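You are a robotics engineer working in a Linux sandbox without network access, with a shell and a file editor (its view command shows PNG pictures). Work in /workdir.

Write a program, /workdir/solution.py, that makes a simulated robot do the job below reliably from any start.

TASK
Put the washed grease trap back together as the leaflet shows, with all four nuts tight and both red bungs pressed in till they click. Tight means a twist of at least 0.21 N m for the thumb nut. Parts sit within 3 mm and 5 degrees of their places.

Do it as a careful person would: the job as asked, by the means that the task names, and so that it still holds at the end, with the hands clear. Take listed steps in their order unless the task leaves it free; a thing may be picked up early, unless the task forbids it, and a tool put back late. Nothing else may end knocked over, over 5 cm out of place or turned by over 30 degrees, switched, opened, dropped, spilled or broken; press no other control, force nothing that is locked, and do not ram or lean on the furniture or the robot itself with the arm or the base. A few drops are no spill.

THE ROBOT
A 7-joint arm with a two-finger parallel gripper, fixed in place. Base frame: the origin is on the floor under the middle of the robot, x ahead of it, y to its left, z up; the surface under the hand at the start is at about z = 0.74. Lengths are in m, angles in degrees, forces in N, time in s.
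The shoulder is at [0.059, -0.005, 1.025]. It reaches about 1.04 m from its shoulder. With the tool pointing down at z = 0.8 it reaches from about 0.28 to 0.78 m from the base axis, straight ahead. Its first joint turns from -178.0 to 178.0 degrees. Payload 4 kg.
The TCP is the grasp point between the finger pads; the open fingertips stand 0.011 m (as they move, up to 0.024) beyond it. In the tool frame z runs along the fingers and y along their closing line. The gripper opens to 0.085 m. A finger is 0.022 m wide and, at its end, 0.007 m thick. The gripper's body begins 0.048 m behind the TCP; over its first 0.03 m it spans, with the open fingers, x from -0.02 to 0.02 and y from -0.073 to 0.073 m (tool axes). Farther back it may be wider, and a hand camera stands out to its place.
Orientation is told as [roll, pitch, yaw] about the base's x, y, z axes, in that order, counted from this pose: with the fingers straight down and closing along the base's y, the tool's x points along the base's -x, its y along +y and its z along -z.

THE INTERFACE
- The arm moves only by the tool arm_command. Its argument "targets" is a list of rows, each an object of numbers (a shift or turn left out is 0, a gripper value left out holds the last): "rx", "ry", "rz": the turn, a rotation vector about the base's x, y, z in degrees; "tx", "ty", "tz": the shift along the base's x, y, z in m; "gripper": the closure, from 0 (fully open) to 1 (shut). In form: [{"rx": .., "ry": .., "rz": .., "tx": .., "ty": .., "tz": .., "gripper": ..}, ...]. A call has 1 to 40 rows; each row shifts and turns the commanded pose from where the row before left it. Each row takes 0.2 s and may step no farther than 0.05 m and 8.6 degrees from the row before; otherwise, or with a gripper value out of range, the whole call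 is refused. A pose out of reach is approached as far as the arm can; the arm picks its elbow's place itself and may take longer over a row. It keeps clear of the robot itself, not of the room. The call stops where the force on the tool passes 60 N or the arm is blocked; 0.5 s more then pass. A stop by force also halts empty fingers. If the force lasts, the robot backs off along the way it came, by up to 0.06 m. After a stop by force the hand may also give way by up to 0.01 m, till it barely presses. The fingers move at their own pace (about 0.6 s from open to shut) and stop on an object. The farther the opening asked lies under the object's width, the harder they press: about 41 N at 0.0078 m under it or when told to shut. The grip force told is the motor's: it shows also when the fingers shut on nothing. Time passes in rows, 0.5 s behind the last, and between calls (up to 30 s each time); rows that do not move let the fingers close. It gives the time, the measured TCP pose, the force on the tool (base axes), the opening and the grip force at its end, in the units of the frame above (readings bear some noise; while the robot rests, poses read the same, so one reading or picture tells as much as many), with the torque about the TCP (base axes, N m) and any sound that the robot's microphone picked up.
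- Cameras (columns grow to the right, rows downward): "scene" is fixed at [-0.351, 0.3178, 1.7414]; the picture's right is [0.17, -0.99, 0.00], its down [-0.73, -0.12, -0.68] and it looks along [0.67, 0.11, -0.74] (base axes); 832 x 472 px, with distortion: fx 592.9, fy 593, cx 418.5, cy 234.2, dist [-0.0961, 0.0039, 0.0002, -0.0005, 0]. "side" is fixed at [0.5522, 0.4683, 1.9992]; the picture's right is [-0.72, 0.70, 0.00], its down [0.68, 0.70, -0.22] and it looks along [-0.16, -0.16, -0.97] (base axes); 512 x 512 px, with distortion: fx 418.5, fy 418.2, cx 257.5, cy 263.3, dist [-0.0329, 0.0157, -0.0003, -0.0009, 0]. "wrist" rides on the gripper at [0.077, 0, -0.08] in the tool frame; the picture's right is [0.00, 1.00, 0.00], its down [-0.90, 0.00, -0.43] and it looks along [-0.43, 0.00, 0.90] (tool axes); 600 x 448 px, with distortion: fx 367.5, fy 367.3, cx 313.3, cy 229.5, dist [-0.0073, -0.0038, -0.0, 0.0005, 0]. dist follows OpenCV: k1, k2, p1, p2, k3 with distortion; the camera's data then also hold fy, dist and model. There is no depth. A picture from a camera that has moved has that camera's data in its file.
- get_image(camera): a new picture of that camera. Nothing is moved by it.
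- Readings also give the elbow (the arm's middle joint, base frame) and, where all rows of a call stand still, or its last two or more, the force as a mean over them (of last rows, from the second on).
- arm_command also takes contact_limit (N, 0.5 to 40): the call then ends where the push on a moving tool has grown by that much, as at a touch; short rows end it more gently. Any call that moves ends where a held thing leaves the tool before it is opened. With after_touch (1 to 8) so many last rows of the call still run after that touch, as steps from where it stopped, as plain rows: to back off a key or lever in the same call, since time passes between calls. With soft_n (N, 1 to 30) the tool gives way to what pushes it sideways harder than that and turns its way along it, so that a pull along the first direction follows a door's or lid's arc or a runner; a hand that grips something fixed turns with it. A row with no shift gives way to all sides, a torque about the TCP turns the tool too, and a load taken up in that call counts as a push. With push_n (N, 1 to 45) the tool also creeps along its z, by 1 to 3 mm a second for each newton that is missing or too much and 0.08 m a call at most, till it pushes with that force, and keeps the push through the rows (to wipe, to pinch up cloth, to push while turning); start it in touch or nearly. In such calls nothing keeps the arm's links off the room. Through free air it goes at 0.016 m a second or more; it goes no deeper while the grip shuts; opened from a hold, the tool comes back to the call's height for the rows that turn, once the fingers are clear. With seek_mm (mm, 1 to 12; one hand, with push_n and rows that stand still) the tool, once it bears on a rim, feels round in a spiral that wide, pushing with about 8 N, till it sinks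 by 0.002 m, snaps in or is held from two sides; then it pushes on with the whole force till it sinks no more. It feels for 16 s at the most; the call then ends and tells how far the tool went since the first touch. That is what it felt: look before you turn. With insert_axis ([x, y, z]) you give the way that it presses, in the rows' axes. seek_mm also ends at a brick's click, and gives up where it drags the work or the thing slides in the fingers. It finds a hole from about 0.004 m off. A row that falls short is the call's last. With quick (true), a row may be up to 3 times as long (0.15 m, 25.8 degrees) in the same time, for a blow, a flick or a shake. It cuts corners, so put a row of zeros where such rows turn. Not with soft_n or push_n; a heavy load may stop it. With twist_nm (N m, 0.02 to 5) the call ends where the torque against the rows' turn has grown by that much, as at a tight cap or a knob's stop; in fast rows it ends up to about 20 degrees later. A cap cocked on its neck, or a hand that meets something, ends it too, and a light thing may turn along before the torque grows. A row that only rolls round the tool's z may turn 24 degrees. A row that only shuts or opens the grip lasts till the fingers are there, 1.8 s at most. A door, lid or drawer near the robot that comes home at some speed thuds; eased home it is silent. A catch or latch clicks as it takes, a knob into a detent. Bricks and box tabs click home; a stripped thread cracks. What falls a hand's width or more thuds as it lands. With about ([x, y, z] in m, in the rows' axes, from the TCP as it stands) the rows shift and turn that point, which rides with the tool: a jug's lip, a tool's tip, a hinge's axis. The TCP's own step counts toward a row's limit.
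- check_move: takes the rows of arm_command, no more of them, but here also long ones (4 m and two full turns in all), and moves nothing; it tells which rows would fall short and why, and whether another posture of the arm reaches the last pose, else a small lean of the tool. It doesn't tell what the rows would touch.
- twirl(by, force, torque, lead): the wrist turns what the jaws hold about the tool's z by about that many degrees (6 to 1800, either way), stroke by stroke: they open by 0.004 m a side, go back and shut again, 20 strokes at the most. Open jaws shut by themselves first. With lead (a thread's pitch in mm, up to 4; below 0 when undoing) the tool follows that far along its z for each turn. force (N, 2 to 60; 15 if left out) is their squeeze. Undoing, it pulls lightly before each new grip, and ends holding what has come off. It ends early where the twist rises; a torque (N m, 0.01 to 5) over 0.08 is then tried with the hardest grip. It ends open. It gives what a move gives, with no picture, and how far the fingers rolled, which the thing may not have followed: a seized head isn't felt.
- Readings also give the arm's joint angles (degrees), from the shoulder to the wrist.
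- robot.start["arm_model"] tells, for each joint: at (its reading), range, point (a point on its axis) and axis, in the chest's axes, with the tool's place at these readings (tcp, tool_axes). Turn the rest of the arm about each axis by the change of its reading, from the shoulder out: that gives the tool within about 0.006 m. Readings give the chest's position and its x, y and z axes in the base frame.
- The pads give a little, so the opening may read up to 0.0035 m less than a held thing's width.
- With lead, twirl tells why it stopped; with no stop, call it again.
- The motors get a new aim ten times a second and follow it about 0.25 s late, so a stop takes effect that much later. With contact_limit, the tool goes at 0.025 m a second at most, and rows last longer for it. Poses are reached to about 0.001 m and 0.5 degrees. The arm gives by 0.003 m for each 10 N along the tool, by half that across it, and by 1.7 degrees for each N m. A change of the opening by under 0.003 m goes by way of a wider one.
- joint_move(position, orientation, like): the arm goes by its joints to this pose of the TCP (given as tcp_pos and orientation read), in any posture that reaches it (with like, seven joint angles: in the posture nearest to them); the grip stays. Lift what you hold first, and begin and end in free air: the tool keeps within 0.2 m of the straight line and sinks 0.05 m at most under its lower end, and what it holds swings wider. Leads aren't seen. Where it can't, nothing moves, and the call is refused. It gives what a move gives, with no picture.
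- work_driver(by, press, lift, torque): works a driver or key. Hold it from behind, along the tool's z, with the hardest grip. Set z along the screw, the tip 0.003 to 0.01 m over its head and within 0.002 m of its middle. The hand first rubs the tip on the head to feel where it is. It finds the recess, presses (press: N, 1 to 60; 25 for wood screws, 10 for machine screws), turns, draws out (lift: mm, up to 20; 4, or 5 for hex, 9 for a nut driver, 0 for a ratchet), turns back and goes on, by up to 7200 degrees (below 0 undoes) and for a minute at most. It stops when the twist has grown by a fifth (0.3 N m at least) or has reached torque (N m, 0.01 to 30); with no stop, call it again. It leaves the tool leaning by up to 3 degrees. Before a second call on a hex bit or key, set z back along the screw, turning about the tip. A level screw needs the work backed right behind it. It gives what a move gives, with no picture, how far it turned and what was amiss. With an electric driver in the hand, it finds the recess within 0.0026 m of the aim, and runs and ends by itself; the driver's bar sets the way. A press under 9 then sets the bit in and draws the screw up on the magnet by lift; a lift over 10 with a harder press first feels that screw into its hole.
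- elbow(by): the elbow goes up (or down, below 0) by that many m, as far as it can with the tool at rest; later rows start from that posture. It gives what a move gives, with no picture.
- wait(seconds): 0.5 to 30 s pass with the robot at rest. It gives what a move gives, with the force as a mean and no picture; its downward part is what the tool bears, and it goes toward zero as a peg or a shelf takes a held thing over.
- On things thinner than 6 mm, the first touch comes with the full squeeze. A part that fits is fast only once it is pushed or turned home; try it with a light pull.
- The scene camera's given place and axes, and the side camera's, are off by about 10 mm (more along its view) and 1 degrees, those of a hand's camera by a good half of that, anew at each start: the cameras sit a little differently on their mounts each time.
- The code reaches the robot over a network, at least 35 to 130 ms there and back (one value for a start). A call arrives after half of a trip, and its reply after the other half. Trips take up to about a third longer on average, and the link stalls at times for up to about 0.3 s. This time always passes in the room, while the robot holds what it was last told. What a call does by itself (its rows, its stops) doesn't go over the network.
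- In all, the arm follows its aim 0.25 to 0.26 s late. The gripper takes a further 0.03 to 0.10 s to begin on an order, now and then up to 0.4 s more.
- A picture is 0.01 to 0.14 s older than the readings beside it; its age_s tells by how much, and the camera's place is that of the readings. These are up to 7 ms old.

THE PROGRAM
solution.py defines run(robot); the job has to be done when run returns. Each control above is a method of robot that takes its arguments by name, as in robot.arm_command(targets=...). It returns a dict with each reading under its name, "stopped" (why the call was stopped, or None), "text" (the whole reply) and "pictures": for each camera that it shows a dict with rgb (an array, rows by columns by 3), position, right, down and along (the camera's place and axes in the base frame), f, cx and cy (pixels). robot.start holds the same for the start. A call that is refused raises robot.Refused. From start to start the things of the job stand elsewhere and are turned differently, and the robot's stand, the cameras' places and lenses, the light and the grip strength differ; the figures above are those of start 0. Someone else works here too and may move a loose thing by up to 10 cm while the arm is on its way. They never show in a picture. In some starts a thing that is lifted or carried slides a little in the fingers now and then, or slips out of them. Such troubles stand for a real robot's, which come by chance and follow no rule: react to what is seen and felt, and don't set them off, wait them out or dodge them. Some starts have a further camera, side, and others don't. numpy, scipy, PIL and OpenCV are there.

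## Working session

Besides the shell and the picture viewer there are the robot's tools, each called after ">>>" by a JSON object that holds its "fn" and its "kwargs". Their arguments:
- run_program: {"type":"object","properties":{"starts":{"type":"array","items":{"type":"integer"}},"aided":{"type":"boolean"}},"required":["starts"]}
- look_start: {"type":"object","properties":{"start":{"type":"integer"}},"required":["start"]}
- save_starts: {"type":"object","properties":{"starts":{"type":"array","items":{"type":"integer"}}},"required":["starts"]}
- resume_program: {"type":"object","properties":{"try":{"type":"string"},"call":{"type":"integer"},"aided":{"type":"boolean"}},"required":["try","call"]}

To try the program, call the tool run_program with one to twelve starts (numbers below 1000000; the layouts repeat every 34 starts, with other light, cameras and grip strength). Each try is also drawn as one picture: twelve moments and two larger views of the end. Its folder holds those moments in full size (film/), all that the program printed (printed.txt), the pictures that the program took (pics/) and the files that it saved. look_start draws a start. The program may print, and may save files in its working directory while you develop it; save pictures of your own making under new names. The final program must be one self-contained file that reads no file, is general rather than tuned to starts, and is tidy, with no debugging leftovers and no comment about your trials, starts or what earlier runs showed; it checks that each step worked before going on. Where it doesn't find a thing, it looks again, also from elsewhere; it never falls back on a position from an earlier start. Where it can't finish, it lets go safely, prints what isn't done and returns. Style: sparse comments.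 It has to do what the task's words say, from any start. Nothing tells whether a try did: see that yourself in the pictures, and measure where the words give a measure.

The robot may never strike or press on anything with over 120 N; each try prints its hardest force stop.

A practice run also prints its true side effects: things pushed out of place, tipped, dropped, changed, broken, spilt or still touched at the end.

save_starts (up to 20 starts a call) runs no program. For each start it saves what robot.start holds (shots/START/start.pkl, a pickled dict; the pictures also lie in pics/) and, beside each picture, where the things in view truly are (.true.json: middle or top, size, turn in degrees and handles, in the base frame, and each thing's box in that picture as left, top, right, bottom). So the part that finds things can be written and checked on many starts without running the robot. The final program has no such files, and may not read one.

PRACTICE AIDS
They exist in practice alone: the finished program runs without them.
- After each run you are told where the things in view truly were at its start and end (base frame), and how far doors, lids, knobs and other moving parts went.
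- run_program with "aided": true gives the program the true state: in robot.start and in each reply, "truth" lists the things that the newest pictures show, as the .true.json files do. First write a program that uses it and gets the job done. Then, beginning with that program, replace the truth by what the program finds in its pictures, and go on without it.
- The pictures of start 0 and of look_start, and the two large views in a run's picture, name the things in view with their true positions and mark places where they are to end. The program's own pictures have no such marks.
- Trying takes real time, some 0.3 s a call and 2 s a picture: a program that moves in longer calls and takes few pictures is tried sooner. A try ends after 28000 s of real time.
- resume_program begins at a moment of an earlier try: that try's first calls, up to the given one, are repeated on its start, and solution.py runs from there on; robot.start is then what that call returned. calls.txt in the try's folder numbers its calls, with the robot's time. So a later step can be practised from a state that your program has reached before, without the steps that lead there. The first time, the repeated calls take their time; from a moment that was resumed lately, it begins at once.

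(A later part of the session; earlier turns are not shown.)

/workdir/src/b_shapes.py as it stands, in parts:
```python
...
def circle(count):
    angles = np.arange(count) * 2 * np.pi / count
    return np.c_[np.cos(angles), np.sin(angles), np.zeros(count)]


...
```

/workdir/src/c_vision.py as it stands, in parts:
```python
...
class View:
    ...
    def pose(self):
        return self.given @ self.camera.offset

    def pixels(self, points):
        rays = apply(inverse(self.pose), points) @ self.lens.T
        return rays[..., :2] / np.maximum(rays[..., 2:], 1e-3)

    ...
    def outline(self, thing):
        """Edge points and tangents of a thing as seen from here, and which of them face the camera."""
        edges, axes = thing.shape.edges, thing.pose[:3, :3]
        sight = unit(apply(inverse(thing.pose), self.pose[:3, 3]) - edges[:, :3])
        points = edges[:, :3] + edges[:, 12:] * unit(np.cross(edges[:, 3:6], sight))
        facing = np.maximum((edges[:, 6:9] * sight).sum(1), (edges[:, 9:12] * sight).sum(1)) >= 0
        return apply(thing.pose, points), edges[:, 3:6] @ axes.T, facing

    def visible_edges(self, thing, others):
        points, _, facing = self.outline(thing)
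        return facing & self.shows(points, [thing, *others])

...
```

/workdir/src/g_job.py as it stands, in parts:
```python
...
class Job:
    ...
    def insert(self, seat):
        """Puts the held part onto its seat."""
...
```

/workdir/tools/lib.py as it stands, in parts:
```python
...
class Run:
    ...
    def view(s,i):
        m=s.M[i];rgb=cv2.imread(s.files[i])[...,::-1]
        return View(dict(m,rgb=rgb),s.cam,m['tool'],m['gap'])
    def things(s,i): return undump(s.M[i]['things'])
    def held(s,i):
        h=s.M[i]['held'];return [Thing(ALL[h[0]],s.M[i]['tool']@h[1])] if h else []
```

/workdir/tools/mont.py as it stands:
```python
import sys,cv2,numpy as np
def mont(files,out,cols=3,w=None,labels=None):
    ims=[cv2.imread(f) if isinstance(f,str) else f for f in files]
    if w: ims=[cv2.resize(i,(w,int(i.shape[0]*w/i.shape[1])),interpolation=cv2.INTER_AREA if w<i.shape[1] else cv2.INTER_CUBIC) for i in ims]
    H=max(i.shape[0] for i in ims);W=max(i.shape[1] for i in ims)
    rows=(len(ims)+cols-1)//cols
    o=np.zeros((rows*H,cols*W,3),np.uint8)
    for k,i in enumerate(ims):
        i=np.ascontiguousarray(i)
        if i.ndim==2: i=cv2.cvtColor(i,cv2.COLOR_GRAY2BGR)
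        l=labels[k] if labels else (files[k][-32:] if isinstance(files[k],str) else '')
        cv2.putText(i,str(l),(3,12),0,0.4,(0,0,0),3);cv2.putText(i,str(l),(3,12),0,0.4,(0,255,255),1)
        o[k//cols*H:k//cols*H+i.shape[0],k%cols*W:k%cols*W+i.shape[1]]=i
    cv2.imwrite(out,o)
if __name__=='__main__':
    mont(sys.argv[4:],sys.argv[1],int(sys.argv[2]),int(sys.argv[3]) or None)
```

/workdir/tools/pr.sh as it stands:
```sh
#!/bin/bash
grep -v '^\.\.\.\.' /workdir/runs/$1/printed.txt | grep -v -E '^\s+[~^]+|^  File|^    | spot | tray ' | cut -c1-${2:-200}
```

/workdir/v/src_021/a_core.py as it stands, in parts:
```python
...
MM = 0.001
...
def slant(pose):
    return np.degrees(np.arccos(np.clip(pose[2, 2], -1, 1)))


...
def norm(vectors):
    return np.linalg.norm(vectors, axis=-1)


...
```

View /workdir/v/a.png

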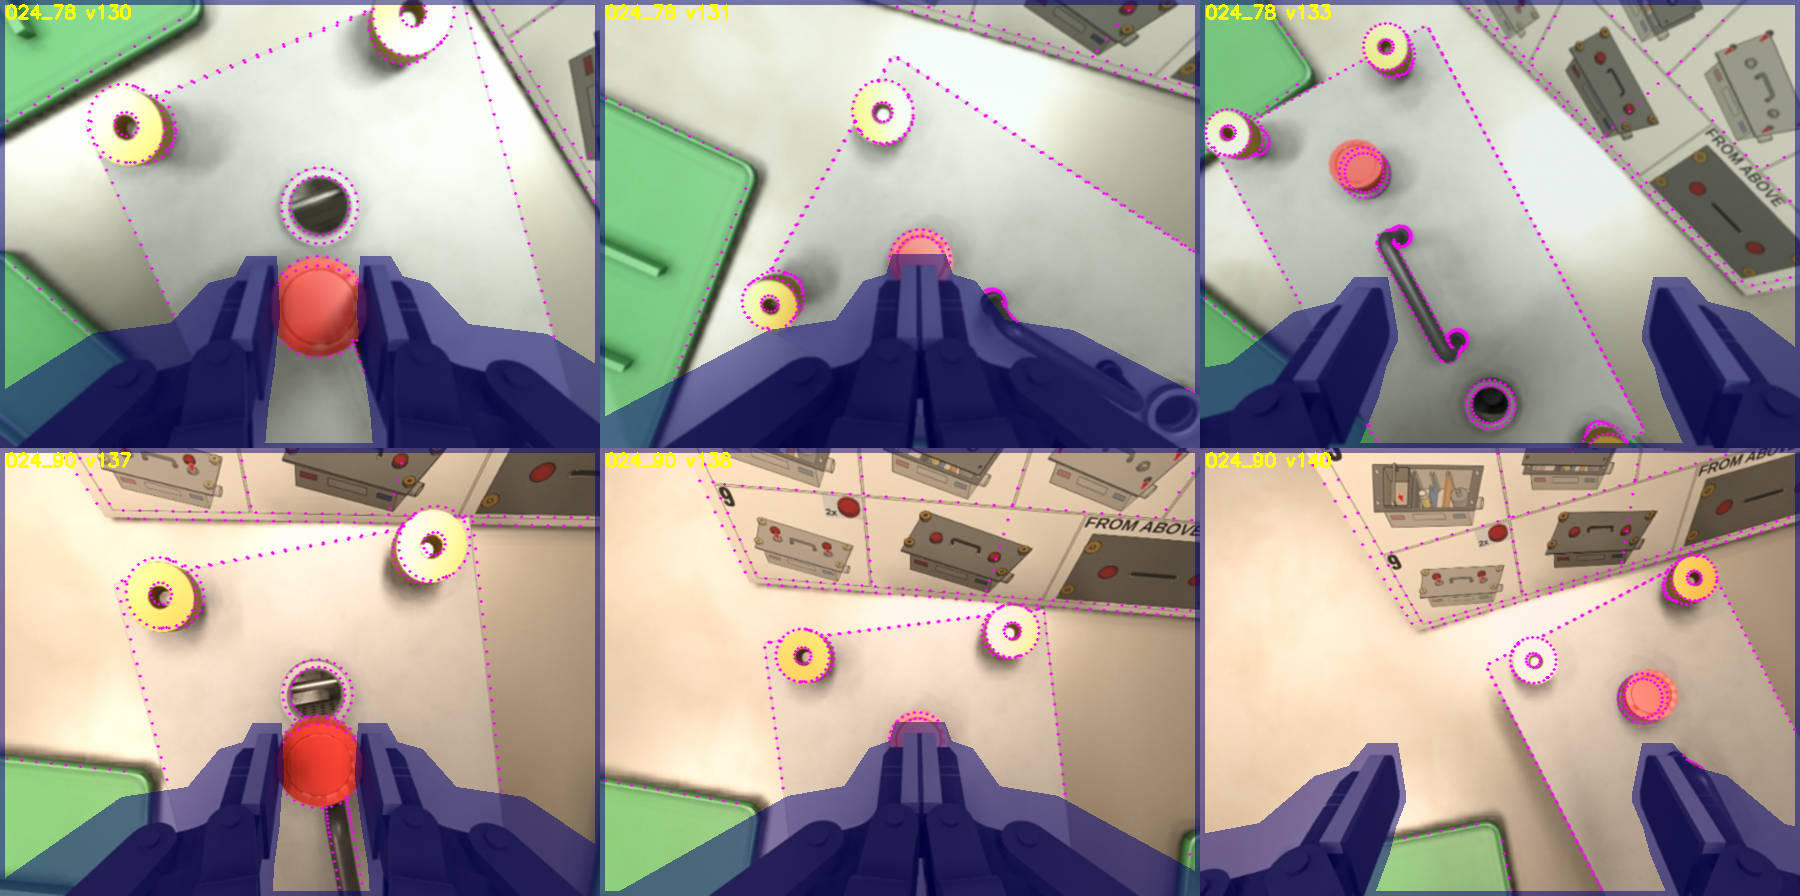

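```bash
cd /workdir; cat src/b_shapes.py
```

```text
# ---------------------------------------------------------------- shapes (drawn in mm)

class Shape:
    """Edges, coloured skin and solid blocks of a thing; its origin is the middle of its foot."""

    def __init__(self, name, level=0, period=180, colour=None):
        self.name, self.level, self.period, self.colour = name, level * MM, period, colour
        self.edges = np.zeros((0, 13))  # point, tangent, two face normals, radius of a round flank
        self.skin = np.zeros((0, 6))    # point, normal
        self.solids = np.zeros((0, 7))  # middle, half size, corner radius

    def add_edges(self, points, tangents, face, other, radius=0.0):
        columns = np.broadcast_arrays(points * MM, tangents, face, other)
        self.edges = np.vstack([self.edges, np.c_[np.hstack(columns), np.full(len(points), radius * MM)]])

    def paint(self, points, normals):
        self.skin = np.vstack([self.skin, np.hstack(np.broadcast_arrays(np.asarray(points) * MM, normals))])

    def line(self, a, b, face=Z, other=Z, step=6, radius=0.0):
        a, b = np.array(a, float), np.array(b, float)
        count = max(2, round(norm(b - a) / step))
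        points = a + np.outer((np.arange(count) + 0.5) / count, b - a)
        self.add_edges(points, unit(b - a), face, other, radius)

    def rod(self, a, b, radius, step=4):
        for side in (radius, -radius):
            self.line(a, b, 0 * Z, 0 * Z, step, side)

    def frame(self, hx, hy, z, face=Z, corner=0, step=6):
        for out, along, away, half in ((X, Y, hx, hy), (-X, Y, hx, hy), (Y, X, hy, hx), (-Y, X, hy, hx)):
            middle = out * away + Z * z
            self.line(middle - along * (half - corner), middle + along * (half - corner), face, out, step)

    def ring(self, radius, z, face=Z, x=0, y=0, hole=False):
        out = circle(28 if radius > 6 else 14)
        self.add_edges(out * radius + (x, y, z), np.cross(Z, out), face, face if hole else out)

    def block(self, hx, hy, z0, z1, x=0, y=0, corner=0):
        solid = np.array([x, y, (z0 + z1) / 2, hx, hy, (z1 - z0) / 2, corner])
        self.solids = np.vstack([self.solids, solid * MM])

    def drum(self, radius, z0, z1, x=0, y=0, painted=True, ends=(-1, 1)):
        for end in ends:
            self.ring(radius, z1 if end > 0 else z0, end * Z, x, y)
        self.rod((x, y, z0), (x, y, z1), radius)
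        self.block(radius, radius, z0, z1, x, y, radius)
        for share in (0.3, 0.7) if painted else ():
            self.paint(circle(12) * radius + (x, y, z0 + share * (z1 - z0)), circle(12))

    def disc(self, radius, z, face=Z):
        self.paint(circle(12) * radius + Z * z, face)

    @property
    def height(self):
        return (self.solids[:, 2] + self.solids[:, 5]).max(initial=0)

    @property
    def extent(self):
        return norm(np.abs(self.solids[:, :3]) + self.solids[:, 3:6]).max()

    @property
    def balls(self):
        return np.vstack([np.c_[self.edges[::2, :3], np.abs(self.edges[::2, 12])], np.zeros(4)])


def circle(count):
    angles = np.arange(count) * 2 * np.pi / count
    return np.c_[np.cos(angles), np.sin(angles), np.zeros(count)]


def grid(*axes):
    return np.array(list(itertools.product(*axes)), float)


RIM = 117
STUDS = grid((-143.5, 143.5), (-55.2, 55.2))
PORTS = (-88.1, 88.1)
SLOTS = {"black": -47, "blue": 4, "orange": 51}
SOCKETS = {"cartridge": -21.7, "standpipe": 89.9}
LEAFLET_RULES = (0, 8, 96, 184)
LEAFLET_LEAN = shift(Z * 3 * MM) @ turn(-61 * Y)


def tank_shape():
    shape = Shape("tank", RIM, colour="dark")
    shape.frame(156, 83, RIM)
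    shape.frame(156, 83, RIM - 3, -Z)
    shape.frame(127.4, 72.5, RIM)
    shape.paint(grid((-142, 142), range(-40, 41, 10), [RIM]), Z)
    for x, y in STUDS:
        shape.rod((x, y, RIM + 3), (x, y, RIM + 18), 4)
        shape.block(4, 4, RIM, RIM + 19.3, x, y, 4)
    for side in (-1, 1):
        shape.block(14.2, 83, RIM - 5, RIM, x=side * 141.8)
        shape.block(156, 5.15, RIM - 5, RIM, y=side * 77.85)
        shape.block(2, 76.7, 0, RIM, x=side * 129.6)
        shape.block(131.6, 2, 0, RIM, y=side * 74.7)
        shape.block(54, 5, 0, 100, x=2, y=side * 68.5)
    shape.block(131.6, 76.7, 0, 7)
    shape.block(15, 15, 7, 24, SOCKETS["cartridge"], 0, 15)
    shape.block(20, 20, 7, 24, SOCKETS["standpipe"], 0, 20)
    shape.block(15, 18, 78, 112, x=-146)
    shape.block(15, 20, 8, 50, x=146)
    return shape


def fittings_shape():
    """The sockets and rails, which tell the tank's two ends apart."""
    shape = Shape("fittings")
    for x, radius in ((SOCKETS["cartridge"], 15), (SOCKETS["standpipe"], 20)):
        shape.ring(radius, 24, x=x)
        shape.ring(radius - 2.5, 24, x=x)
    for x, offset, side in itertools.product(SLOTS.values(), (-3, 3), (-1, 1)):
        shape.line((x + offset, side * 63, 20), (x + offset, side * 63, 90), -side * Y, -side * Y, 10)
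    return shape


def lid_shape():
    shape = Shape("lid", 3, colour="pale")
    shape.frame(156, 83, 3)
    shape.block(156, 83, 0, 3)
    shape.block(36, 4, 34.5, 42.8)
    shape.paint(grid(range(-120, 121, 40), (-60, -35, 35, 60), [3]), Z)
    for x, y in STUDS:
        shape.ring(4.8, 3, x=x, y=y, hole=True)
    for x in PORTS:
        shape.ring(16.5, 8, x=x)
        shape.ring(12.9, 8, x=x, hole=True)
        shape.block(16.5, 16.5, 3, 8, x, 0, 16.5)
    for side in (-1, 1):
        handle = [(side * x, 0, z) for x, z in ((0, 38.5), (33, 38.5), (36.5, 37.6), (39, 35), (40, 31.5), (40, 9))]
        for a, b in zip(handle, handle[1:]):
            shape.rod(a, b, 4.8)
        shape.drum(7, 3, 7, side * 40, painted=False)
        shape.block(4.8, 4.8, 3, 36, side * 40, 0, 4.8)
    return shape


def basket_shape():
    shape = Shape("basket", 69.6, colour="grey")
    shape.frame(34.7, 68.7, 69.6, corner=6)
    shape.frame(32.3, 65.1, 0, -Z, corner=6, step=12)
    shape.rod((0, -58, 97.2), (0, 58, 97.2), 3, 6)
    shape.block(34.7, 68.7, 0, 69.6)
    shape.block(3, 68, 94.2, 100.2)
    shape.paint(grid((-20, 20), range(-50, 51, 20), [69.6]), Z)
    return shape


def baffle_shape(colour, outline):
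    """The outline is half of the plate's face, from the top of its middle round to the foot."""
    shape = Shape(colour + " baffle", max(z for y, z in outline if y == 71), colour=colour)
    corners = np.array([(0, -y, z) for y, z in outline[::-1]] + [(0, y, z) for y, z in outline], float)
    faces = unit(np.cross(X, np.roll(corners, -1, axis=0) - corners))
    for index, corner in enumerate(corners):
        shape.line(corner - X, corner + X, faces[index - 1], faces[index], 0.4)
    for side in (-X, X):
        for a, b, face in zip(corners, np.roll(corners, -1, axis=0), faces):
            shape.line(a + 2 * side, b + 2 * side, face, side)
        shape.paint(grid([0], range(-60, 61, 20), (shape.level / MM - 5, shape.level / MM - 12)) + 2 * side, side)
    shape.block(2, 71, 0, shape.level / MM)
    shape.block(2, outline[0][0], 50, 102)
    return shape


def standpipe_shape():
    shape = Shape("standpipe", 66, 0, "pale")
    shape.drum(16, 0, 66)
    shape.ring(13, 66, hole=True)
    shape.ring(13, 0, -Z, hole=True)
    return shape


def cartridge_shape():
    shape = Shape("cartridge", 88, 0, "yellow")
    shape.drum(11.8, 0, 71.7, ends=[-1])
    shape.drum(12.4, 71.7, 88, painted=False)
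    shape.paint(circle(12) * 11.8 + Z * 9, circle(12))
    return shape


def bell_shape():
    shape = Shape("bell", 44, 0, "slate")
    shape.drum(27.3, 0, 44)
    shape.drum(7.7, 44, 66, painted=False, ends=[1])
    shape.disc(18, 44)
    return shape


def collar_shape():
    shape = Shape("collar", 9, 0, "pale")
    shape.drum(9, 0, 9, painted=False)
    for z, face in ((9, Z), (0, -Z)):
        shape.ring(4.2, z, face, hole=True)
        shape.disc(6.6, z, face)
    return shape


def nut_shape():
    shape = Shape("nut", 15, 0, "brass")
    shape.drum(14, 4, 15, painted=False)
    shape.block(8.5, 8.5, 0, 4, corner=8.5)
    for radius, z, face in ((4.3, 15, Z), (4.3, 0, -Z), (8.5, 0, -Z)):
        shape.ring(radius, z, face, hole=True)
    shape.disc(9.5, 15)
    shape.disc(11, 4, -Z)
    return shape


def bung_shape():
    shape = Shape("bung", 21, 0, "red")
    shape.drum(16, 8.8, 21)
    shape.block(12.5, 12.5, 0, 8.8, corner=12.5)
    shape.ring(12.5, 0, -Z, hole=True)
    shape.disc(9, 21)
    shape.disc(7, 0, -Z)
    return shape


def tray_shape(hy):
    shape = Shape("tray", 13.5, colour="green")
    shape.frame(170.5, hy, 13.5, corner=15, step=12)
    shape.paint(grid(range(-150, 151, 30), (12 - hy, hy - 12), [4]), Z)
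    shape.block(170.5, hy, 0, 4)
    for side in (-1, 1):
        shape.block(1.5, hy, 0, 14, x=side * 169)
        shape.block(170.5, 1.5, 0, 14, y=side * (hy - 1.5))
    return shape


def bench_shape():
    """The table, from the middle of its front edge, with the wall at its right."""
    shape = Shape("bench", 0, 360)
    shape.line((0, -600, 0), (0, 600, 0), step=15)
    for y in (-600, 600):
        shape.line((0, y, 0), (450, y, 0), step=15)
    shape.block(400, 600, -40, 0, x=400)
    shape.block(1000, 100, -700, 1500, x=400, y=-700)
    return shape


def leaflet_shape():
    """The board with its printed grid, x running up from its foot."""
    shape = Shape("leaflet")
    for x in LEAFLET_RULES:
        shape.line((x, -200, 0), (x, 200, 0), step=12)
    for y in (-210, -201, -100, 0, 100, 201, 210):
        shape.line((96 if y == -100 else 8, y, 0), (270, y, 0), step=12)
    shape.block(152, 212, -4, 0, x=150)
    return shape


def fingertips_shape():
    """The open fingertips' edges in the tool's frame."""
    shape = Shape("fingertips")
    for side, (a, b) in itertools.product(grid([1], (-1, 1), [1]), (
            ((9.4, 44, 8.68), (9.4, 48, 8.68)), ((-6, 43.25, 11), (7, 43.25, 11)), ((11, 44.2, -6), (11, 44.2, 6)),
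            ((11, 49.2, 3), (11, 49.2, 7)), ((-11, 42.77, -7), (-11, 42.77, 5)))):
        shape.line(a * side, b * side, 0 * Z, 0 * Z, norm(np.subtract(a, b)) / 25)
    return shape


def marks():
    rule, stud, port = Shape("rule"), Shape("stud", period=0), Shape("port", period=0)
    rule.line((0, -200, 0), (0, 200, 0))
    stud.rod((0, 0, RIM + 4), (0, 0, RIM + 18.4), 3.9, 1)
    stud.block(3.9, 3.9, RIM, RIM + 19, corner=3.9)
    stud.ring(3.1, RIM + 19.3)
    stud.ring(3.9, RIM + 18.4)
    for radius in (12.9, 16.5):
        port.ring(radius, RIM + 8)
    return rule, stud, port


BENCH, LEAFLET, FINGERTIPS = bench_shape(), leaflet_shape(), fingertips_shape()
RULE, STUD, PORT = marks()
TRAYS = [tray_shape(hy) for hy in (125.5, 115, 62.8)]
TANK, FITTINGS, LID, BASKET = tank_shape(), fittings_shape(), lid_shape(), basket_shape()
STANDPIPE, CARTRIDGE, BELL = standpipe_shape(), cartridge_shape(), bell_shape()
COLLAR, NUT, BUNG = collar_shape(), nut_shape(), bung_shape()
ORANGE = baffle_shape("orange", [(71, 102), (71, 0), (47, 0), (47, 32)])
BLUE = baffle_shape("blue", [(20, 102), (20, 60), (71, 60), (71, 0)])
BLACK = baffle_shape("black", [(71, 102), (71, 0)])


class Thing:
    def __init__(self, shape, pose):
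        self.shape, self.pose = shape, pose

    @property
    def place(self):
        return self.pose[:3, 3]

    @property
    def middle(self):
        return apply(self.pose, Z * self.shape.height / 2)

    def spans(self):
        """The lowest and the highest point of each block."""
        solids, up = self.shape.solids, self.pose[2, :3]
        half = (solids[:, 3:6] - solids[:, 6:] * (1, 1, 0)) @ np.abs(up) + solids[:, 6] * norm(up[:2])
        middle = apply(self.pose, solids[:, :3])[:, 2]
        return middle - half, middle + half

    @property
    def bottom(self):
        return self.spans()[0].min()

    def distance(self, points, above=-1.0):
        """Signed distance of points from those blocks of the thing that reach above a height."""
        solids = self.shape.solids
        over = np.abs(apply(inverse(self.pose), points)[..., None, :] - solids[:, :3]) - solids[:, 3:6]

        def corner(a, b):
            return np.hypot(np.maximum(a, 0), np.maximum(b, 0)) + np.minimum(np.maximum(a, b), 0)

        radius = solids[:, 6]
        distances = corner(corner(over[..., 0] + radius, over[..., 1] + radius) - radius, over[..., 2])
        return distances.min(-1, initial=1.0, where=self.spans()[1] > np.asarray(above)[..., None])

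    def hides(self, points, eye):
        solids, back = self.shape.solids, inverse(self.pose)
        start = apply(back, points)[:, None] - solids[:, :3]
        ray = ((eye - points) @ self.pose[:3, :3])[:, None] + 1e-9
        half = solids[:, 3:6] - 0.8 * MM
        sides = (-half - start) / ray, (half - start) / ray
        enter, leave = np.minimum(*sides).max(-1), np.maximum(*sides).min(-1)
        square = (ray[..., :2] ** 2).sum(-1)
        nearest = np.clip(-(start * ray)[..., :2].sum(-1) / square, np.maximum(enter, 0), leave)
        within = norm(start[..., :2] + nearest[..., None] * ray[..., :2]) < half[:, 0]
        return ((leave > np.maximum(enter, 0)) & (enter < 1) & (within | (solids[:, 6] == 0))).any(-1)


def resting(shape, angle):
    """The pose of a part that is tipped by an angle and touches the floor, its middle over the origin."""
    pose = turn(Y * angle) @ shift(-Z * shape.height / 2)
    return raised(pose, -Thing(shape, pose).bottom)
```

```bash
cd /workdir; cat tools/lib.py tools/show.py; cat src/c_vision.py | sed -n 1,353p
```

```text
import sys,pickle,time,glob
sys.path.insert(0,'/workdir/tools')
from mont import mont
for _f in sorted(glob.glob('/workdir/src/[a-y]_*.py')): exec(compile(open(_f).read(),_f,'exec'))
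def log(*a): print(*a)
np.set_printoptions(precision=3,suppress=True,linewidth=170)
STARTS=(0,2,4,5,8,11,13,18,22,24,26,29)
def toolpose(p,o):
    T=shift(p);T[:3,:3]=Rotation.from_euler('xyz',o,degrees=True).as_matrix();return T@FINGERS_DOWN
def load(run):
    V=pickle.load(open(f'/workdir/runs/{run}/views.pkl','rb'));cam=Camera()
    views=[View(v,cam,toolpose(v['tcp'],v['ori']),v.get('gap',.085)) for v in V];cam.balance(views)
    T={}
    for v in V:
        for t in v.get('truth') or []: T[(t['name'],tuple(np.round(t['centre'],2)))]=t
    return views,cam,list(T.values())
def draw(view,things,z=1,crop=None,others=None):
    im=view.rgb[...,::-1].astype(np.uint8).copy(); im[view.free==0]//=2; im[view.free==0,0]+=60
    lo=np.zeros(2,int)
    if crop is not None:
        u=view.pixels(view.outline(things[0])[0]);c=(u.min(0)+u.max(0))/2;h=(u.max(0)-u.min(0)).max()/2+15
        lo=np.clip(c-h,0,(560,400)).astype(int);hi=np.clip(c+h,lo+30,view.size).astype(int);im=im[lo[1]:hi[1],lo[0]:hi[0]];z=crop/max(hi-lo)
    im=cv2.resize(im,None,fx=z,fy=z,interpolation=cv2.INTER_CUBIC)
    for t in things:
        if not len(t.shape.edges): continue
        ok=view.visible_edges(t,[o for o in (things if others is None else others) if o is not t])
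        for q in view.pixels(view.outline(t)[0])[ok]: cv2.circle(im,tuple(np.round(((q-lo+.5)*z-.5)*16).astype(int)),14,(255,0,255),-1,cv2.LINE_AA,4)
    return im
def he(cam): return np.r_[cam.offset[:3,3]*1000,turn_between(np.eye(4),cam.offset)]
ALL={s.name:s for s in (TANK,LID,BASKET,ORANGE,BLUE,BLACK,BELL,CARTRIDGE,STANDPIPE,BUNG,NUT,COLLAR,LEAFLET,BENCH)}
def shape_of(t):
    return next(s for n,s in ALL.items() if n.split()[0] in t['name'].split())
def true_thing(t):
    sh=shape_of(t);return Thing(sh,stand(*t['centre'][:2],t['foot_top_z'][0] if not t['tilt'] else t['centre'][2]-sh.height/2,t['yaw']))
def undump(L): return [Thing(TRAYS[i] if n=='tray' else ALL[n],p) for n,i,p in L]
class Run:
    def __init__(s,name):
        s.dir=glob.glob(f'/workdir/runs/{name}*')[0] if '_' not in name else f'/workdir/runs/{name}'
        s.L=pickle.load(open(s.dir+'/log.pkl','rb'));s.cam=Camera();s.cam.offset,s.cam.white=s.L['offset'],s.L['white'];s.M=s.L['views']
        s.files=sorted(glob.glob(s.dir+'/pics/*_wrist.png'),key=lambda f:int(f.split('/')[-1].split('_')[0]))[-len(s.M):]
    def view(s,i):
        m=s.M[i];rgb=cv2.imread(s.files[i])[...,::-1]
        return View(dict(m,rgb=rgb),s.cam,m['tool'],m['gap'])
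    def things(s,i): return undump(s.M[i]['things'])
    def held(s,i):
        h=s.M[i]['held'];return [Thing(ALL[h[0]],s.M[i]['tool']@h[1])] if h else []
import sys;sys.path.insert(0,'/workdir/tools')
from lib import *
import os
ims=[];R={}
for a in sys.argv[2:]:
    r,i=a.split(':');R.setdefault(r,None);R[r]=R[r] or Run(r.replace('_','_start'));r=R[r]
    for i in i.split(','):
        raw=i.endswith('r');i=int(i.rstrip('r'))
        im=cv2.imread(r.files[i]) if raw else draw(r.view(i),r.things(i)+r.held(i))
        cv2.putText(im,a.split(':')[0]+' v%d'%i,(5,18),0,.6,(0,255,255),2);ims.append(im)
c=int(sys.argv[1]);ims+=[ims[0]*0]*(-len(ims)%c)
if os.path.exists('v/a.png'): os.remove('v/a.png')
cv2.imwrite('v/a.png',np.vstack([np.hstack(ims[k:k+c]) for k in range(0,len(ims),c)]))
# ---------------------------------------------------------------- the hand's outline (tool axes)

def tip_length(gap):
    return np.interp(gap, [0.0, 0.017, 0.030, 0.042, 0.064, 0.085], [0.024, 0.024, 0.0235, 0.0223, 0.018, 0.011])


def finger_outline(gap):
    """Cross-sections of one finger from tip to knuckle: half width, inner y, outer y and z."""
    half, tip = gap / 2, tip_length(gap)
    return [(0.011, half, half + 0.0075, tip), (0.011, half, half + 0.009, tip - 0.012),
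            (0.014, half, half + 0.015, tip - 0.02), (0.014, half, half + 0.02, tip - 0.037),
            (0.02, half, half + 0.032, tip - 0.047), (0.02, 0.01, 0.07, -0.062)]


# ---------------------------------------------------------------- pictures

CUBE = grid(*[(-1, 1)] * 3)


def ramp(value, none, full):
    return np.clip((value - none) / (full - none), 0, 1)


def colour_match(name, rgb):
    hue, vivid, bright = cv2.cvtColor(rgb[None].astype(np.float32), cv2.COLOR_RGB2HSV)[0].T

    def tint(middle, width, least):
        return ramp(np.abs(wrap(hue - middle)), width + 8, width) * ramp(vivid, least / 2, least)

    plain = ramp(vivid, 0.32, 0.2)
    return {"red": tint(0, 12, 0.24), "orange": tint(26, 9, 0.5),
            "brass": np.maximum(tint(48, 16, 0.2), 0.8 * ramp(bright, 235, 250) * (hue > 40) * (hue < 300)),
            "yellow": tint(52, 14, 0.5), "blue": tint(210, 22, 0.4), "black": ramp(bright, 90, 60),
            "dark": ramp(bright, 170, 130) * plain, "pale": ramp(bright, 70, 110) * plain, "grey": plain,
            "green": tint(125, 35, 0.2), "slate": ramp(bright, 235, 205) * plain}[name]


class Camera:
    """How the hand camera differs from its data sheet."""

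    def __init__(self):
        self.offset = np.eye(4)
        self.white = np.ones(3)

    def balance(self, views):
        rgb = np.vstack([view.rgb[::8, ::8].reshape(-1, 3) for view in views])
        rgb = rgb[(rgb.min(1) > 0.65 * rgb.max(1)) & (rgb.min(1) > 80) & (rgb.max(1) < 225)]
        self.white = np.median(rgb / rgb.mean(1, keepdims=True), axis=0)


class View:
    def __init__(self, picture, camera, tool, gap):
        self.lens = np.array([[picture["f"], 0, picture["cx"]],
                              [0, picture.get("fy", picture["f"]), picture["cy"]], [0, 0, 1]])
        rgb = np.asarray(picture["rgb"], np.float32)
        self.size = rgb.shape[1::-1]
        maps = cv2.initUndistortRectifyMap(self.lens, np.asarray(picture.get("dist", np.zeros(5)), float), None,
                                           self.lens, self.size, cv2.CV_32FC1)
        rgb = cv2.remap(rgb, *maps, cv2.INTER_CUBIC, borderMode=cv2.BORDER_REPLICATE)
        self.rgb = cv2.GaussianBlur(rgb, (0, 0), 0.6).clip(0, 255)
        self.given = shift(picture["position"])
        axes = np.c_[picture["right"], picture["down"], picture["along"]]
        self.given[:3, :3] = Rotation.from_matrix(axes).as_matrix()
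        self.camera, self.tool, self.gap = camera, tool, gap
        self.mask_fingers()

    @property
    def pose(self):
        return self.given @ self.camera.offset

    def pixels(self, points):
        rays = apply(inverse(self.pose), points) @ self.lens.T
        return rays[..., :2] / np.maximum(rays[..., 2:], 1e-3)

    def mask_fingers(self, margin=4):
        free = np.pad(np.ones((self.size[1] - 2, self.size[0] - 2), np.uint8), 1)
        sections = [grid((-x, x), (inner, outer), [z]) for x, inner, outer, z in finger_outline(self.gap)]
        for side, pair in itertools.product((-1, 1), zip(sections, sections[1:])):
            corners = self.pixels(apply(self.tool, np.vstack(pair) * (1, side, 1)))
            cv2.fillConvexPoly(free, cv2.convexHull(corners.round().astype(np.int32)), 0)
        self.free = cv2.erode(free, np.ones((2 * margin + 1,) * 2))

    def shows(self, points, things):
        seen = sample(self.free, self.pixels(points)[None], cv2.INTER_NEAREST)[0] > 0
        for thing in things:
            if seen.any() and len(thing.shape.solids):
                seen[seen] = ~thing.hides(points[seen], self.pose[:3, 3])
        return seen

    def unhidden(self, things, height):
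        """The part of the picture in which the things do not hide the level at a height."""
        free, back = self.free.copy(), inverse(self.pose)
        for thing in things:
            for solid in thing.shape.solids[thing.spans()[1] > height + MM]:
                corners = np.maximum(apply(thing.pose, solid[:3] + CUBE * solid[3:6]), (-9, -9, height))
                if apply(back, corners)[:, 2].min() > 0.02:
                    cv2.fillConvexPoly(free, cv2.convexHull(self.pixels(corners).round().astype(np.int32)), 0)
        return free

    def outline(self, thing):
        """Edge points and tangents of a thing as seen from here, and which of them face the camera."""
        edges, axes = thing.shape.edges, thing.pose[:3, :3]
        sight = unit(apply(inverse(thing.pose), self.pose[:3, 3]) - edges[:, :3])
        points = edges[:, :3] + edges[:, 12:] * unit(np.cross(edges[:, 3:6], sight))
        facing = np.maximum((edges[:, 6:9] * sight).sum(1), (edges[:, 9:12] * sight).sum(1)) >= 0
        return apply(thing.pose, points), edges[:, 3:6] @ axes.T, facing

    def visible_edges(self, thing, others):
        points, _, facing = self.outline(thing)
        return facing & self.shows(points, [thing, *others])

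    def skin_colours(self, thing, others):
        skin = thing.shape.skin
        points = apply(thing.pose, skin[:, :3])
        facing = (skin[:, 3:] @ thing.pose[:3, :3].T * unit(self.pose[:3, 3] - points)).sum(1) > 0.2
        rgb = sample(self.rgb, self.pixels(points)[None])[0] / self.camera.white
        return rgb[facing & self.shows(points, [thing, *others])]

    def flatten(self, image, plane, size):
        """The image as it would lie on a plane whose pose is scaled to one unit per pixel."""
        homography = self.lens @ (inverse(self.pose) @ plane)[:3, [0, 1, 3]]
        return cv2.warpPerspective(image, homography, size, flags=cv2.INTER_LINEAR | cv2.WARP_INVERSE_MAP)


def sample(image, pixels, method=cv2.INTER_LINEAR):
    return cv2.remap(image, np.clip(pixels, -9, 9999).astype(np.float32), None, method)


# ---------------------------------------------------------------- fitting shapes to edges

class Match:
    """The edges that pictures show across a thing's outline, and how the outline moves with pose and camera."""

    def __init__(self, sights, reach):
        parts = [self.across(*sight, reach) for sight in sights]
        self.offsets, self.strengths, self.by_pose, self.by_camera, self.slack = map(np.concatenate, zip(*parts))

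    @staticmethod
    def across(thing, view, chosen, reach):
        points, tangents, _ = view.outline(thing)
        points, tangents, camera = points[chosen], tangents[chosen], view.pose
        pixels = view.pixels(points)
        along = unit(view.pixels(points + tangents * 1e-4) - pixels)
        normal = along[:, ::-1] * (-1, 1)
        steps = np.arange(-reach - 1, reach + 1.1, 0.5)
        path = pixels[:, None] + normal[:, None] * steps[:, None]
        left, middle, right = (sample(view.rgb, path + along[:, None] * d, cv2.INTER_CUBIC) for d in (-1.2, 0, 1.2))
        mean = (left + middle + right) / 3
        slope = norm(mean[:, 2:] - mean[:, :-2])
        before, here, after = slope[:, :-2], slope[:, 1:-1], slope[:, 2:]
        peak = (here > before) & (here >= after) & (here > norm(right - left)[:, 2:-2] * 0.8)
        peak &= sample(view.free, path[:, 2:-2], cv2.INTER_NEAREST) > 0
        offsets = steps[2:-2] + peak * 0.25 * (before - after) / np.minimum(before - 2 * here + after, -1e-6)
        strengths = peak * here ** 2 / (here ** 2 + (3 + 0.025 * mean[:, 2:-2].mean(2)) ** 2)

        local = apply(inverse(camera), points)
        scale = view.lens[0, 0] / local[:, 2:]
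        pull = scale * np.c_[normal, -(normal * local[:, :2]).sum(1) / local[:, 2]]
        world = pull @ camera[:3, :3].T
        by_pose = np.c_[world, np.radians(np.cross(points, world))]
        by_camera = -np.c_[pull, np.radians(np.cross(local, pull))]
        return offsets, strengths, by_pose, by_camera, np.maximum(0.7, scale * 0.4 * MM)

    def likeness(self, moved, blur):
        misses = self.offsets - moved[:, None]
        return self.strengths * np.exp(-0.5 * (misses / np.maximum(blur, self.slack)) ** 2)

    def solve(self, slopes, prior, blurs):
        """The step, in units of the prior's spread, that lays the outline on the edges."""
        step = np.zeros(len(prior))
        for blur in blurs:
            likeness = self.likeness(slopes @ step, blur)
            total = likeness.sum(1) + 1e-9
            weights = 0.3 * total / (total + 0.15) / np.maximum(blur, self.slack[:, 0]) ** 2
            targets = (likeness * self.offsets).sum(1) / total
            step = np.linalg.solve((slopes.T * weights) @ slopes + np.eye(len(step)),
                                   slopes.T @ (weights * targets) - prior)
        return step

    def support(self):
        return self.likeness(np.zeros(len(self.offsets)), 1.0).max(1).sum() / (len(self.offsets) + 5)


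def freedom(point, shifts, turns=(0, 0, 0), axes=np.eye(3)):
    """Likely motions of a thing (mm along and degrees about axes through a point), as twists in columns."""
    moves = [np.r_[axis * size * MM, 0, 0, 0] for axis, size in zip(axes.T, shifts) if size]
    moves += [np.r_[np.cross(point, np.radians(axis * size)), axis * size] for axis, size in zip(axes.T, turns) if size]
    return np.array(moves).T


def twisted(pose, twist):
    place = pose[:3, 3]
    return shift(twist[:3] + np.cross(np.radians(twist[3:]), place)) @ swing(place, twist[3:]) @ pose


def sights_of(thing, views, others):
    sights = [(thing, view, view.visible_edges(thing, others)) for view in views]
    return [sight for sight in sights if sight[2].sum() >= 8]


def fit(thing, views, moves, others=(), reaches=(5, 3)):
    """Returns a copy of the thing moved onto the edges in the views, and the share of its outline that they show."""
    thing = Thing(thing.shape, thing.pose)
    sights = sights_of(thing, views, others)
    if not sights:
        return thing, 0.0
    gone = np.zeros(moves.shape[1])
    for reach in reaches:
        match = Match(sights, reach)
        step = match.solve(match.by_pose @ moves, gone, reach * np.array([0.5, 0.4, 0.3, 0.3, 0.2, 0.2]))
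        thing.pose = twisted(thing.pose, moves @ step)
        gone += step
    return thing, Match(sights, 3).support()


def support(thing, views, others=()):
    sights = sights_of(thing, views, others)
    return Match(sights, 3).support() if sights else 0.0


def traced(thing, view):
    """A shape made of those edges of the thing that the view shows, just where it shows them."""
    shape = Shape("trace")
    for sight in sights_of(thing, [view], ()):
        points, tangents, _ = (column[sight[2]] for column in view.outline(thing))
        match = Match([sight], 3)
        likeness, pull = match.likeness(np.zeros(len(points)), 1.5), match.by_pose[:, :3]
        offsets = np.take_along_axis(match.offsets, likeness.argmax(1)[:, None], 1)
        points = apply(inverse(thing.pose), points + pull * offsets / norm(pull)[:, None] ** 2)
        clear = likeness.max(1) > 0.4
        shape.add_edges(points[clear] / MM, tangents[clear] @ thing.pose[:3, :3], 0 * Z, 0 * Z)
    return shape


def colour_share(thing, views, others=(), unseen=0.0):
    if thing.shape.colour is None:
        return 1.0
    rgb = np.vstack([view.skin_colours(thing, others) for view in views])
    return colour_match(thing.shape.colour, rgb).mean() if len(rgb) else unseen


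def calibrate(tank, views):
    """Fits the tank's pose and the camera's seat on the hand to the tank's and the open fingertips' edges."""
    camera, blend = views[0].camera, copy.copy(views[0])
    blend.rgb, blend.free = np.mean([view.rgb for view in views], axis=0), np.ones_like(blend.free)
    tips = (Thing(FINGERTIPS, blend.tool), blend, np.full(len(FINGERTIPS.edges), True))
    tank = Thing(tank.shape, tank.pose)
    moves = freedom(tank.place, (10, 10, 0.3), (0, 0, 3))
    spread = np.array([5 * MM, 5 * MM, 7 * MM, 0.7, 0.7, 0.7])
    gone = np.zeros(10)
    for reach in (24, 16, 10, 6, 6, 4, 3, 3):
        sights = sights_of(tank, views, ())
        if not sights:
            return tank, 0.0
        match = Match(sights + [tips] * (reach < 10), reach)
        match.by_pose[sum(sight[2].sum() for sight in sights):] = 0
        slopes = np.c_[match.by_pose @ moves, match.by_camera * spread]
        step = match.solve(slopes, gone, reach * np.array([0.5, 0.5, 0.4, 0.4, 0.3, 0.3, 0.25, 0.2]))
        tank.pose = twisted(tank.pose, moves @ step[:4])
        camera.offset = camera.offset @ shift((step[4:] * spread)[:3]) @ turn((step[4:] * spread)[3:])
        gone += step
    return tank, support(tank, views)


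# ---------------------------------------------------------------- searching for shapes

class Sweep:
    """Searches a patch of the table for outlines that all views agree on at one height."""

    def __init__(self, views, patch, half, cell=1.5 * MM, coarse=1, screens=()):
        self.views, self.cell, self.coarse, self.screens, self.fields = views, cell, coarse, screens, {}
        self.corner = patch @ shift((-half[0], -half[1], 0))
        self.size = tuple(int(2 * h / cell / coarse) * coarse for h in half)

    def field(self, height):
        """Edge directions as doubled angles, so that both polarities add up and clutter cancels."""
        key = round(height / MM)
        if key not in self.fields:
            plane = self.corner @ shift(Z * height) @ np.diag([self.cell, self.cell, 1, 1])
            total, count = np.zeros((*self.size[::-1], 2), np.float32), np.float32(0.7)
            for view in self.views:
                flat = view.flatten(np.log(view.rgb + 60), plane, self.size)
                free = view.flatten(view.unhidden(self.screens, plane[2, 3]), plane, self.size)
                dx, dy = cv2.Scharr(flat, -1, 1, 0), cv2.Scharr(flat, -1, 0, 1)
                xx, yy, xy = (cv2.transform(a * b, np.ones((1, 3))) for a, b in ((dx, dx), (dy, dy), (dx, dy)))
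                weight = free / (xx + yy + 1.0)
                total += cv2.merge([(xx - yy) * weight, 2 * xy * weight])
                count = count + free
            field = total / count[..., None]
            if self.coarse > 1:
                field = cv2.GaussianBlur(field, (0, 0), 0.8 * self.coarse)[::self.coarse, ::self.coarse]
            self.fields[key] = cv2.split(field)
        return self.fields[key]

    def response(self, level, points, tangents, radius):
        spots, cells = points + radius * (1 + 1j), np.arange(2 * radius + 1)
        columns, rows = (ramp(np.abs(cells - values[:, None]), 1, 0) for values in (spots.real, spots.imag))
        kernel = (rows.T * -tangents ** 2) @ columns
        return sum(cv2.filter2D(layer, -1, part.astype(np.float32), borderType=cv2.BORDER_CONSTANT)
                   for layer, part in zip(self.field(level), (kernel.real, kernel.imag)))

    def best(self, shape, rest, count, yaws=None):
        """The likeliest poses of a shape that rests as given, at any of the yaws."""
        edges, cell, period = shape.edges, self.cell * self.coarse, shape.period
        tangents = edges[:, 3:6] @ rest[:3, :3].T
        points = apply(rest, edges[:, :3]) + edges[:, 12:] * unit(np.cross(tangents, Z))
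        levels = np.full(len(points), shape.level + rest[2, 3])
        used = (np.abs(points[:, 2] - levels) < 3 * MM) & (np.abs(tangents[:, 2]) < 0.3)
        if slant(rest) > 1:
            levels, period = np.round(points[:, 2] / (4 * MM)) * 4 * MM, 360 * (slant(rest) < 179)
            used = (np.abs(tangents[:, 2]) < 0.7) & ~Thing(shape, rest).hides(points, Z)
        points, tangents, levels = points[used] @ (1, 1j, 0) / cell, tangents[used] @ (1, 1j, 0), levels[used]
        radius = int(np.abs(points).max()) + 2
        if yaws is None:
            yaws = np.arange(0, period, period / 2 / radius) if period else [0]
        top, top_yaw = -1, 0
        for yaw in yaws:
            spin = np.exp(1j * np.radians(yaw))
            score = sum(self.response(level, points[levels == level] * spin, tangents[levels == level] * spin, radius)
                        for level in np.unique(levels)) / len(points)
            top, top_yaw = np.maximum(top, score), np.where(score > top, yaw, top_yaw)
        rows, columns = np.nonzero((top >= cv2.dilate(top, np.ones((7, 7)))) & (top > 0.05))
        order = np.argsort(-top[rows, columns])[:count]
        return [self.corner @ stand(c * cell, r * cell, 0, top_yaw[r, c]) @ rest
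                for r, c in zip(rows[order], columns[order])]

    def find(self, shape, rests, others, count=1, yaws=None, weight=lambda thing: 1.0, hunches=()):
        """Up to count things of a shape, each with the trust it earns, the best first."""
        found = []
        for pose in itertools.chain(hunches, *(self.best(shape, rest, 5 + 2 * count, yaws) for rest in rests)):
            thing = Thing(shape, pose)
            vacant = all(other.distance(thing.middle) > 0 for other in others if other.shape not in (TANK, *TRAYS))
            if (vacant or shape in TRAYS) and colour_share(thing, self.views, others) > 0.25:
                thing, _ = fit(thing, self.views, leeway(thing), others)
                found.append((thing, trust(thing, self.views, others) * weight(thing)))
        kept = []
        for thing, score in sorted(found, key=second, reverse=True):
            if all(norm(thing.middle - other.middle) > 0.016 for other, _ in kept):
                kept.append((thing, score))
        return kept[:count]


def leeway(thing, size=1.0):
    rock = {LID: (2, 2), ORANGE: (0, 2), BLUE: (0, 2), BLACK: (0, 2)}.get(thing.shape, (0, 0))
    if 5 < slant(thing.pose) < 175:
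        return size * freedom(thing.middle, (3, 3, 2), (8, 8, 8))
    return size * freedom(thing.place, (3, 3, 2), (*rock, 2 * bool(thing.shape.period)), thing.pose[:3, :3])


def trust(thing, views, others=()):
    return support(thing, views, others) * (0.4 + 0.6 * colour_share(thing, views, others))
```

```bash
cd /workdir; cat > tools/zoom.py <<'E'
# zoom.py COLS half_mm x y z run:views ...   crops round a 3D point
import sys;sys.path.insert(0,'/workdir/tools')
from lib import *
import os
ims=[];c=int(sys.argv[1]);half=float(sys.argv[2])*MM
for a in sys.argv[3:]:
    r,p,i=a.split(':');R=Run(r.replace('_','_start'));p=np.array(eval(p))
    for i in i.split(','):
        raw=i.endswith('r');i=int(i.rstrip('r'));v=R.view(i);u=v.pixels(p);h=half*367/norm(v.pose[:3,3]-p);z=150/h
        M=np.array([[z,0,150-u[0]*z],[0,z,150-u[1]*z]]);im=cv2.warpAffine(v.rgb[...,::-1].astype(np.uint8),M,(300,300),flags=cv2.INTER_CUBIC)
        if not raw:
            T=R.things(i)+R.held(i)
            for t in T:
                if len(t.shape.edges):
                    for q in v.pixels(v.outline(t)[0])[v.visible_edges(t,[o for o in T if o is not t])]: cv2.circle(im,tuple(np.round((M@[*q,1])*16).astype(int)),14,(255,0,255),-1,cv2.LINE_AA,4)
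        cv2.putText(im,r+' v%d'%i,(5,15),0,.5,(255,0,0),1);ims.append(im)
ims+=[ims[0]*0]*(-len(ims)%c)
if os.path.exists('v/a.png'): os.remove('v/a.png')
cv2.imwrite('v/a.png',np.vstack([np.hstack(ims[k:k+c]) for k in range(0,len(ims),c)]))
E
python3 tools/zoom.py 4 35 024_78:.4,.652,.872:132r,133r,134r,135r 024_90:.524,.607,.872:139r,140r,139,140; python3 - <<'E'
import sys;sys.path.insert(0,'/workdir/tools')
from lib import *
for n in ('024_start78','024_start90'):
    R=Run(n);print([(t.shape.name,t.place,round(slant(t.pose))) for t in R.things(len(R.M)-1) if t.shape.name in('bung','lid','tank')])
    print([ (t['name'],t['centre'],t['yaw']) for t in R.M[-1]['truth'] if 'lid' in t['name'] or 'tank' in t['name']or 'basket' in t['name']])
E
grep -h "^74[0-9]\|^75[0-2]" runs/024_start78/calls.txt | cut -c1-250
```

```text
[('tank', array([0.441, 0.58 , 0.74 ]), 0), ('bung', array([0.279, 0.301, 0.74 ]), 0), ('lid', array([0.441, 0.58 , 0.857]), 0)]
[('grease trap tank', [0.441, 0.578, 0.808], -62.0), ('strainer basket', [0.397, 0.657, 0.797], -62.0), ('grease trap lid', [0.441, 0.579, 0.878], 118.0)]
[('tank', array([0.478, 0.538, 0.741]), 0), ('bung', array([0.201, 0.311, 0.74 ]), 0), ('lid', array([0.478, 0.538, 0.858]), 0)]
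[('grease trap tank', [0.479, 0.536, 0.808], -123.0), ('strainer basket', [0.527, 0.612, 0.797], -123.0), ('grease trap lid', [0.478, 0.537, 0.878], 57.0)]
740 1546.3 s arm_command
741 1547.7 s arm_command
742 1549.6 s arm_command
743 1552.0 s arm_command
744 1553.7 s arm_command
745 1555.6 s arm_command
746 1557.2 s arm_command
747 1558.7 s arm_command
748 1560.3 s arm_command
749 1561.6 s arm_command
750 1562.9 s arm_command
751 1564.7 s arm_command
752 1566.6 s arm_command
```

View /workdir/v/a.png

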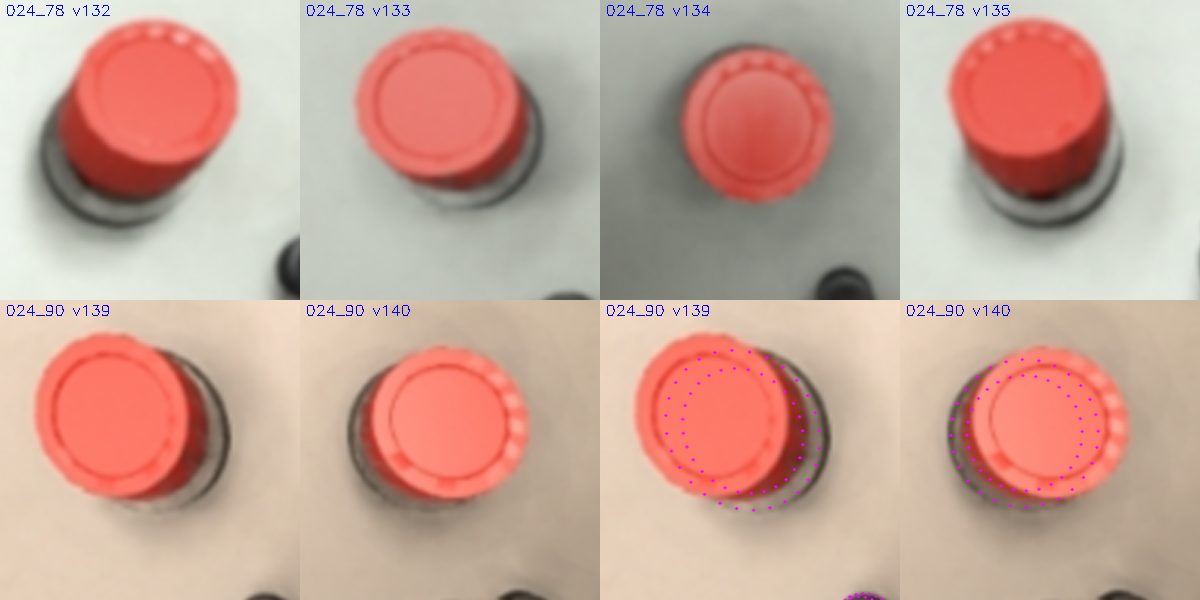

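```bash
cd /workdir; grep -h "pressed" runs/02[01]_start*/printed.txt | cut -d' ' -f4- | awk '{print}' | cut -c1-70 | column -c 220; for s in 70 81; do echo "#### $s"; tools/pr.sh 024_start$s 150 | awk '/===== nut/{p++} p>3' | head -42; done
```

```text
#### 70
629 v140 1677s ===== nut
659 v154 2083s NOTE fault it is nowhere to be seen None
690 v168 2497s NOTE fault it is nowhere to be seen None
719 v182 2925s NOTE fault it is nowhere to be seen None
749 v196 3348s NOTE fault it is nowhere to be seen None
780 v210 3760s NOTE fault it is nowhere to be seen None
811 v224 4166s NOTE fault it is nowhere to be seen None
Not done (nut: it is nowhere to be seen). Still to fit: nut, bung, bung.
812 v224 4167s END left 3 real 5.85e+03 cpu 2.49e+03
#### 81
689 v144 1735s ===== nut
720 v158 2148s NOTE fault it is nowhere to be seen None
725 v160 2183s chosen 22.2 tilt -32 [-0.000 -7.21 27.6] 45.5 [0.384 0.125 0.751] 0.000
727 v161 2211s refine nut [-1.03 1.45 1.22] 0.000 0.556 <err -0.2 0.6 5.0 t0>
729 v162 2214s refine nut [-0.098 -0.041 0.000] 0.000 0.504 <err -0.3 0.6 5.0 t0>
731 v162 2218s find again nut
775 v183 2785s chosen 21.8 tilt -32 [-0.000 -7.21 27.6] 45.5 [0.383 0.128 0.751] 0.000
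777 v184 2813s refine nut [-0.36 -1.27 1.35] 0.000 0.566 <err -0.1 1.0 5.0 t0>
779 v185 2815s refine nut [-0.159 -0.019 0.000] 0.000 0.459 <err -0.3 1.0 5.0 t0>
781 v185 2819s find again nut
852 v218 3782s !!  an: row 6 (row 6: the arm would meet the robot's body; short by 0.003 m and 1.0 degrees) [0.7 0.8 -0.6] 85.3
854 v218 3791s NOTE unwound [49.5 14.8 6.5 70.1 -1.5 95.4 1.8]
856 v219 3794s NOTE fault it is nowhere to be seen None
886 v233 4193s NOTE fault it is nowhere to be seen None
886 v233 4193s NOTE fault it is taking too long None
886 v233 4193s NOTE fault it is taking too long None
886 v233 4193s NOTE fault it is taking too long None
Not done (nut: it is taking too long). Still to fit: nut, bung, bung.
887 v233 4194s END left 3 real 5.96e+03 cpu 2.57e+03bash: column: command not found
```

```bash
cd /workdir; tools/pr.sh 024_start72 150 | awk '/===== bell/{p++} p>0' | head -60
```

```text
79 v23 152s ===== bell
79 v23 152s chosen 1.12 tilt -8 [-1.72 0.303 71.8] 33.6 [0.47 0.054 0.777] 0.000
81 v24 157s refine bell [0.947 0.071 0.223] 0.000 0.537 <err 0.8 0.5 0.2 t0>
83 v25 159s refine bell [-0.387 -0.403 0.000] 0.000 0.454 <err 0.4 0.1 0.2 t0>
85 v26 162s refine bell [-0.023 -0.057 0.000] 0.000 0.467 <err 0.4 0.0 0.2 t0>
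88 v27 164s grip 16.1 15.1 27 <err 0.3 0.1 0.2 t0>
91 v27 169s !! heard: thud stopped in row 7: the held thing left the tool; the commanded pose is now the measured one [0.7 -0.7 -0.7] 7.3
91 v27 169s NOTE fault it slipped out of the fingers <far>
93 v27 172s find again bell
170 v61 1283s NOTE fault it is nowhere to be seen None
199 v75 1751s NOTE fault it is nowhere to be seen None
228 v89 2227s NOTE fault it is nowhere to be seen None
260 v103 2707s NOTE fault it is nowhere to be seen None
291 v117 3185s NOTE fault it is nowhere to be seen None
Not done (bell: it is nowhere to be seen). Still to fit: bell, orange baffle, blue baffle, black baffle, basket, lid, collar, collar, collar, collar, 
292 v117 3187s END left 16 real 7.08e+03 cpu 4.46e+03
```

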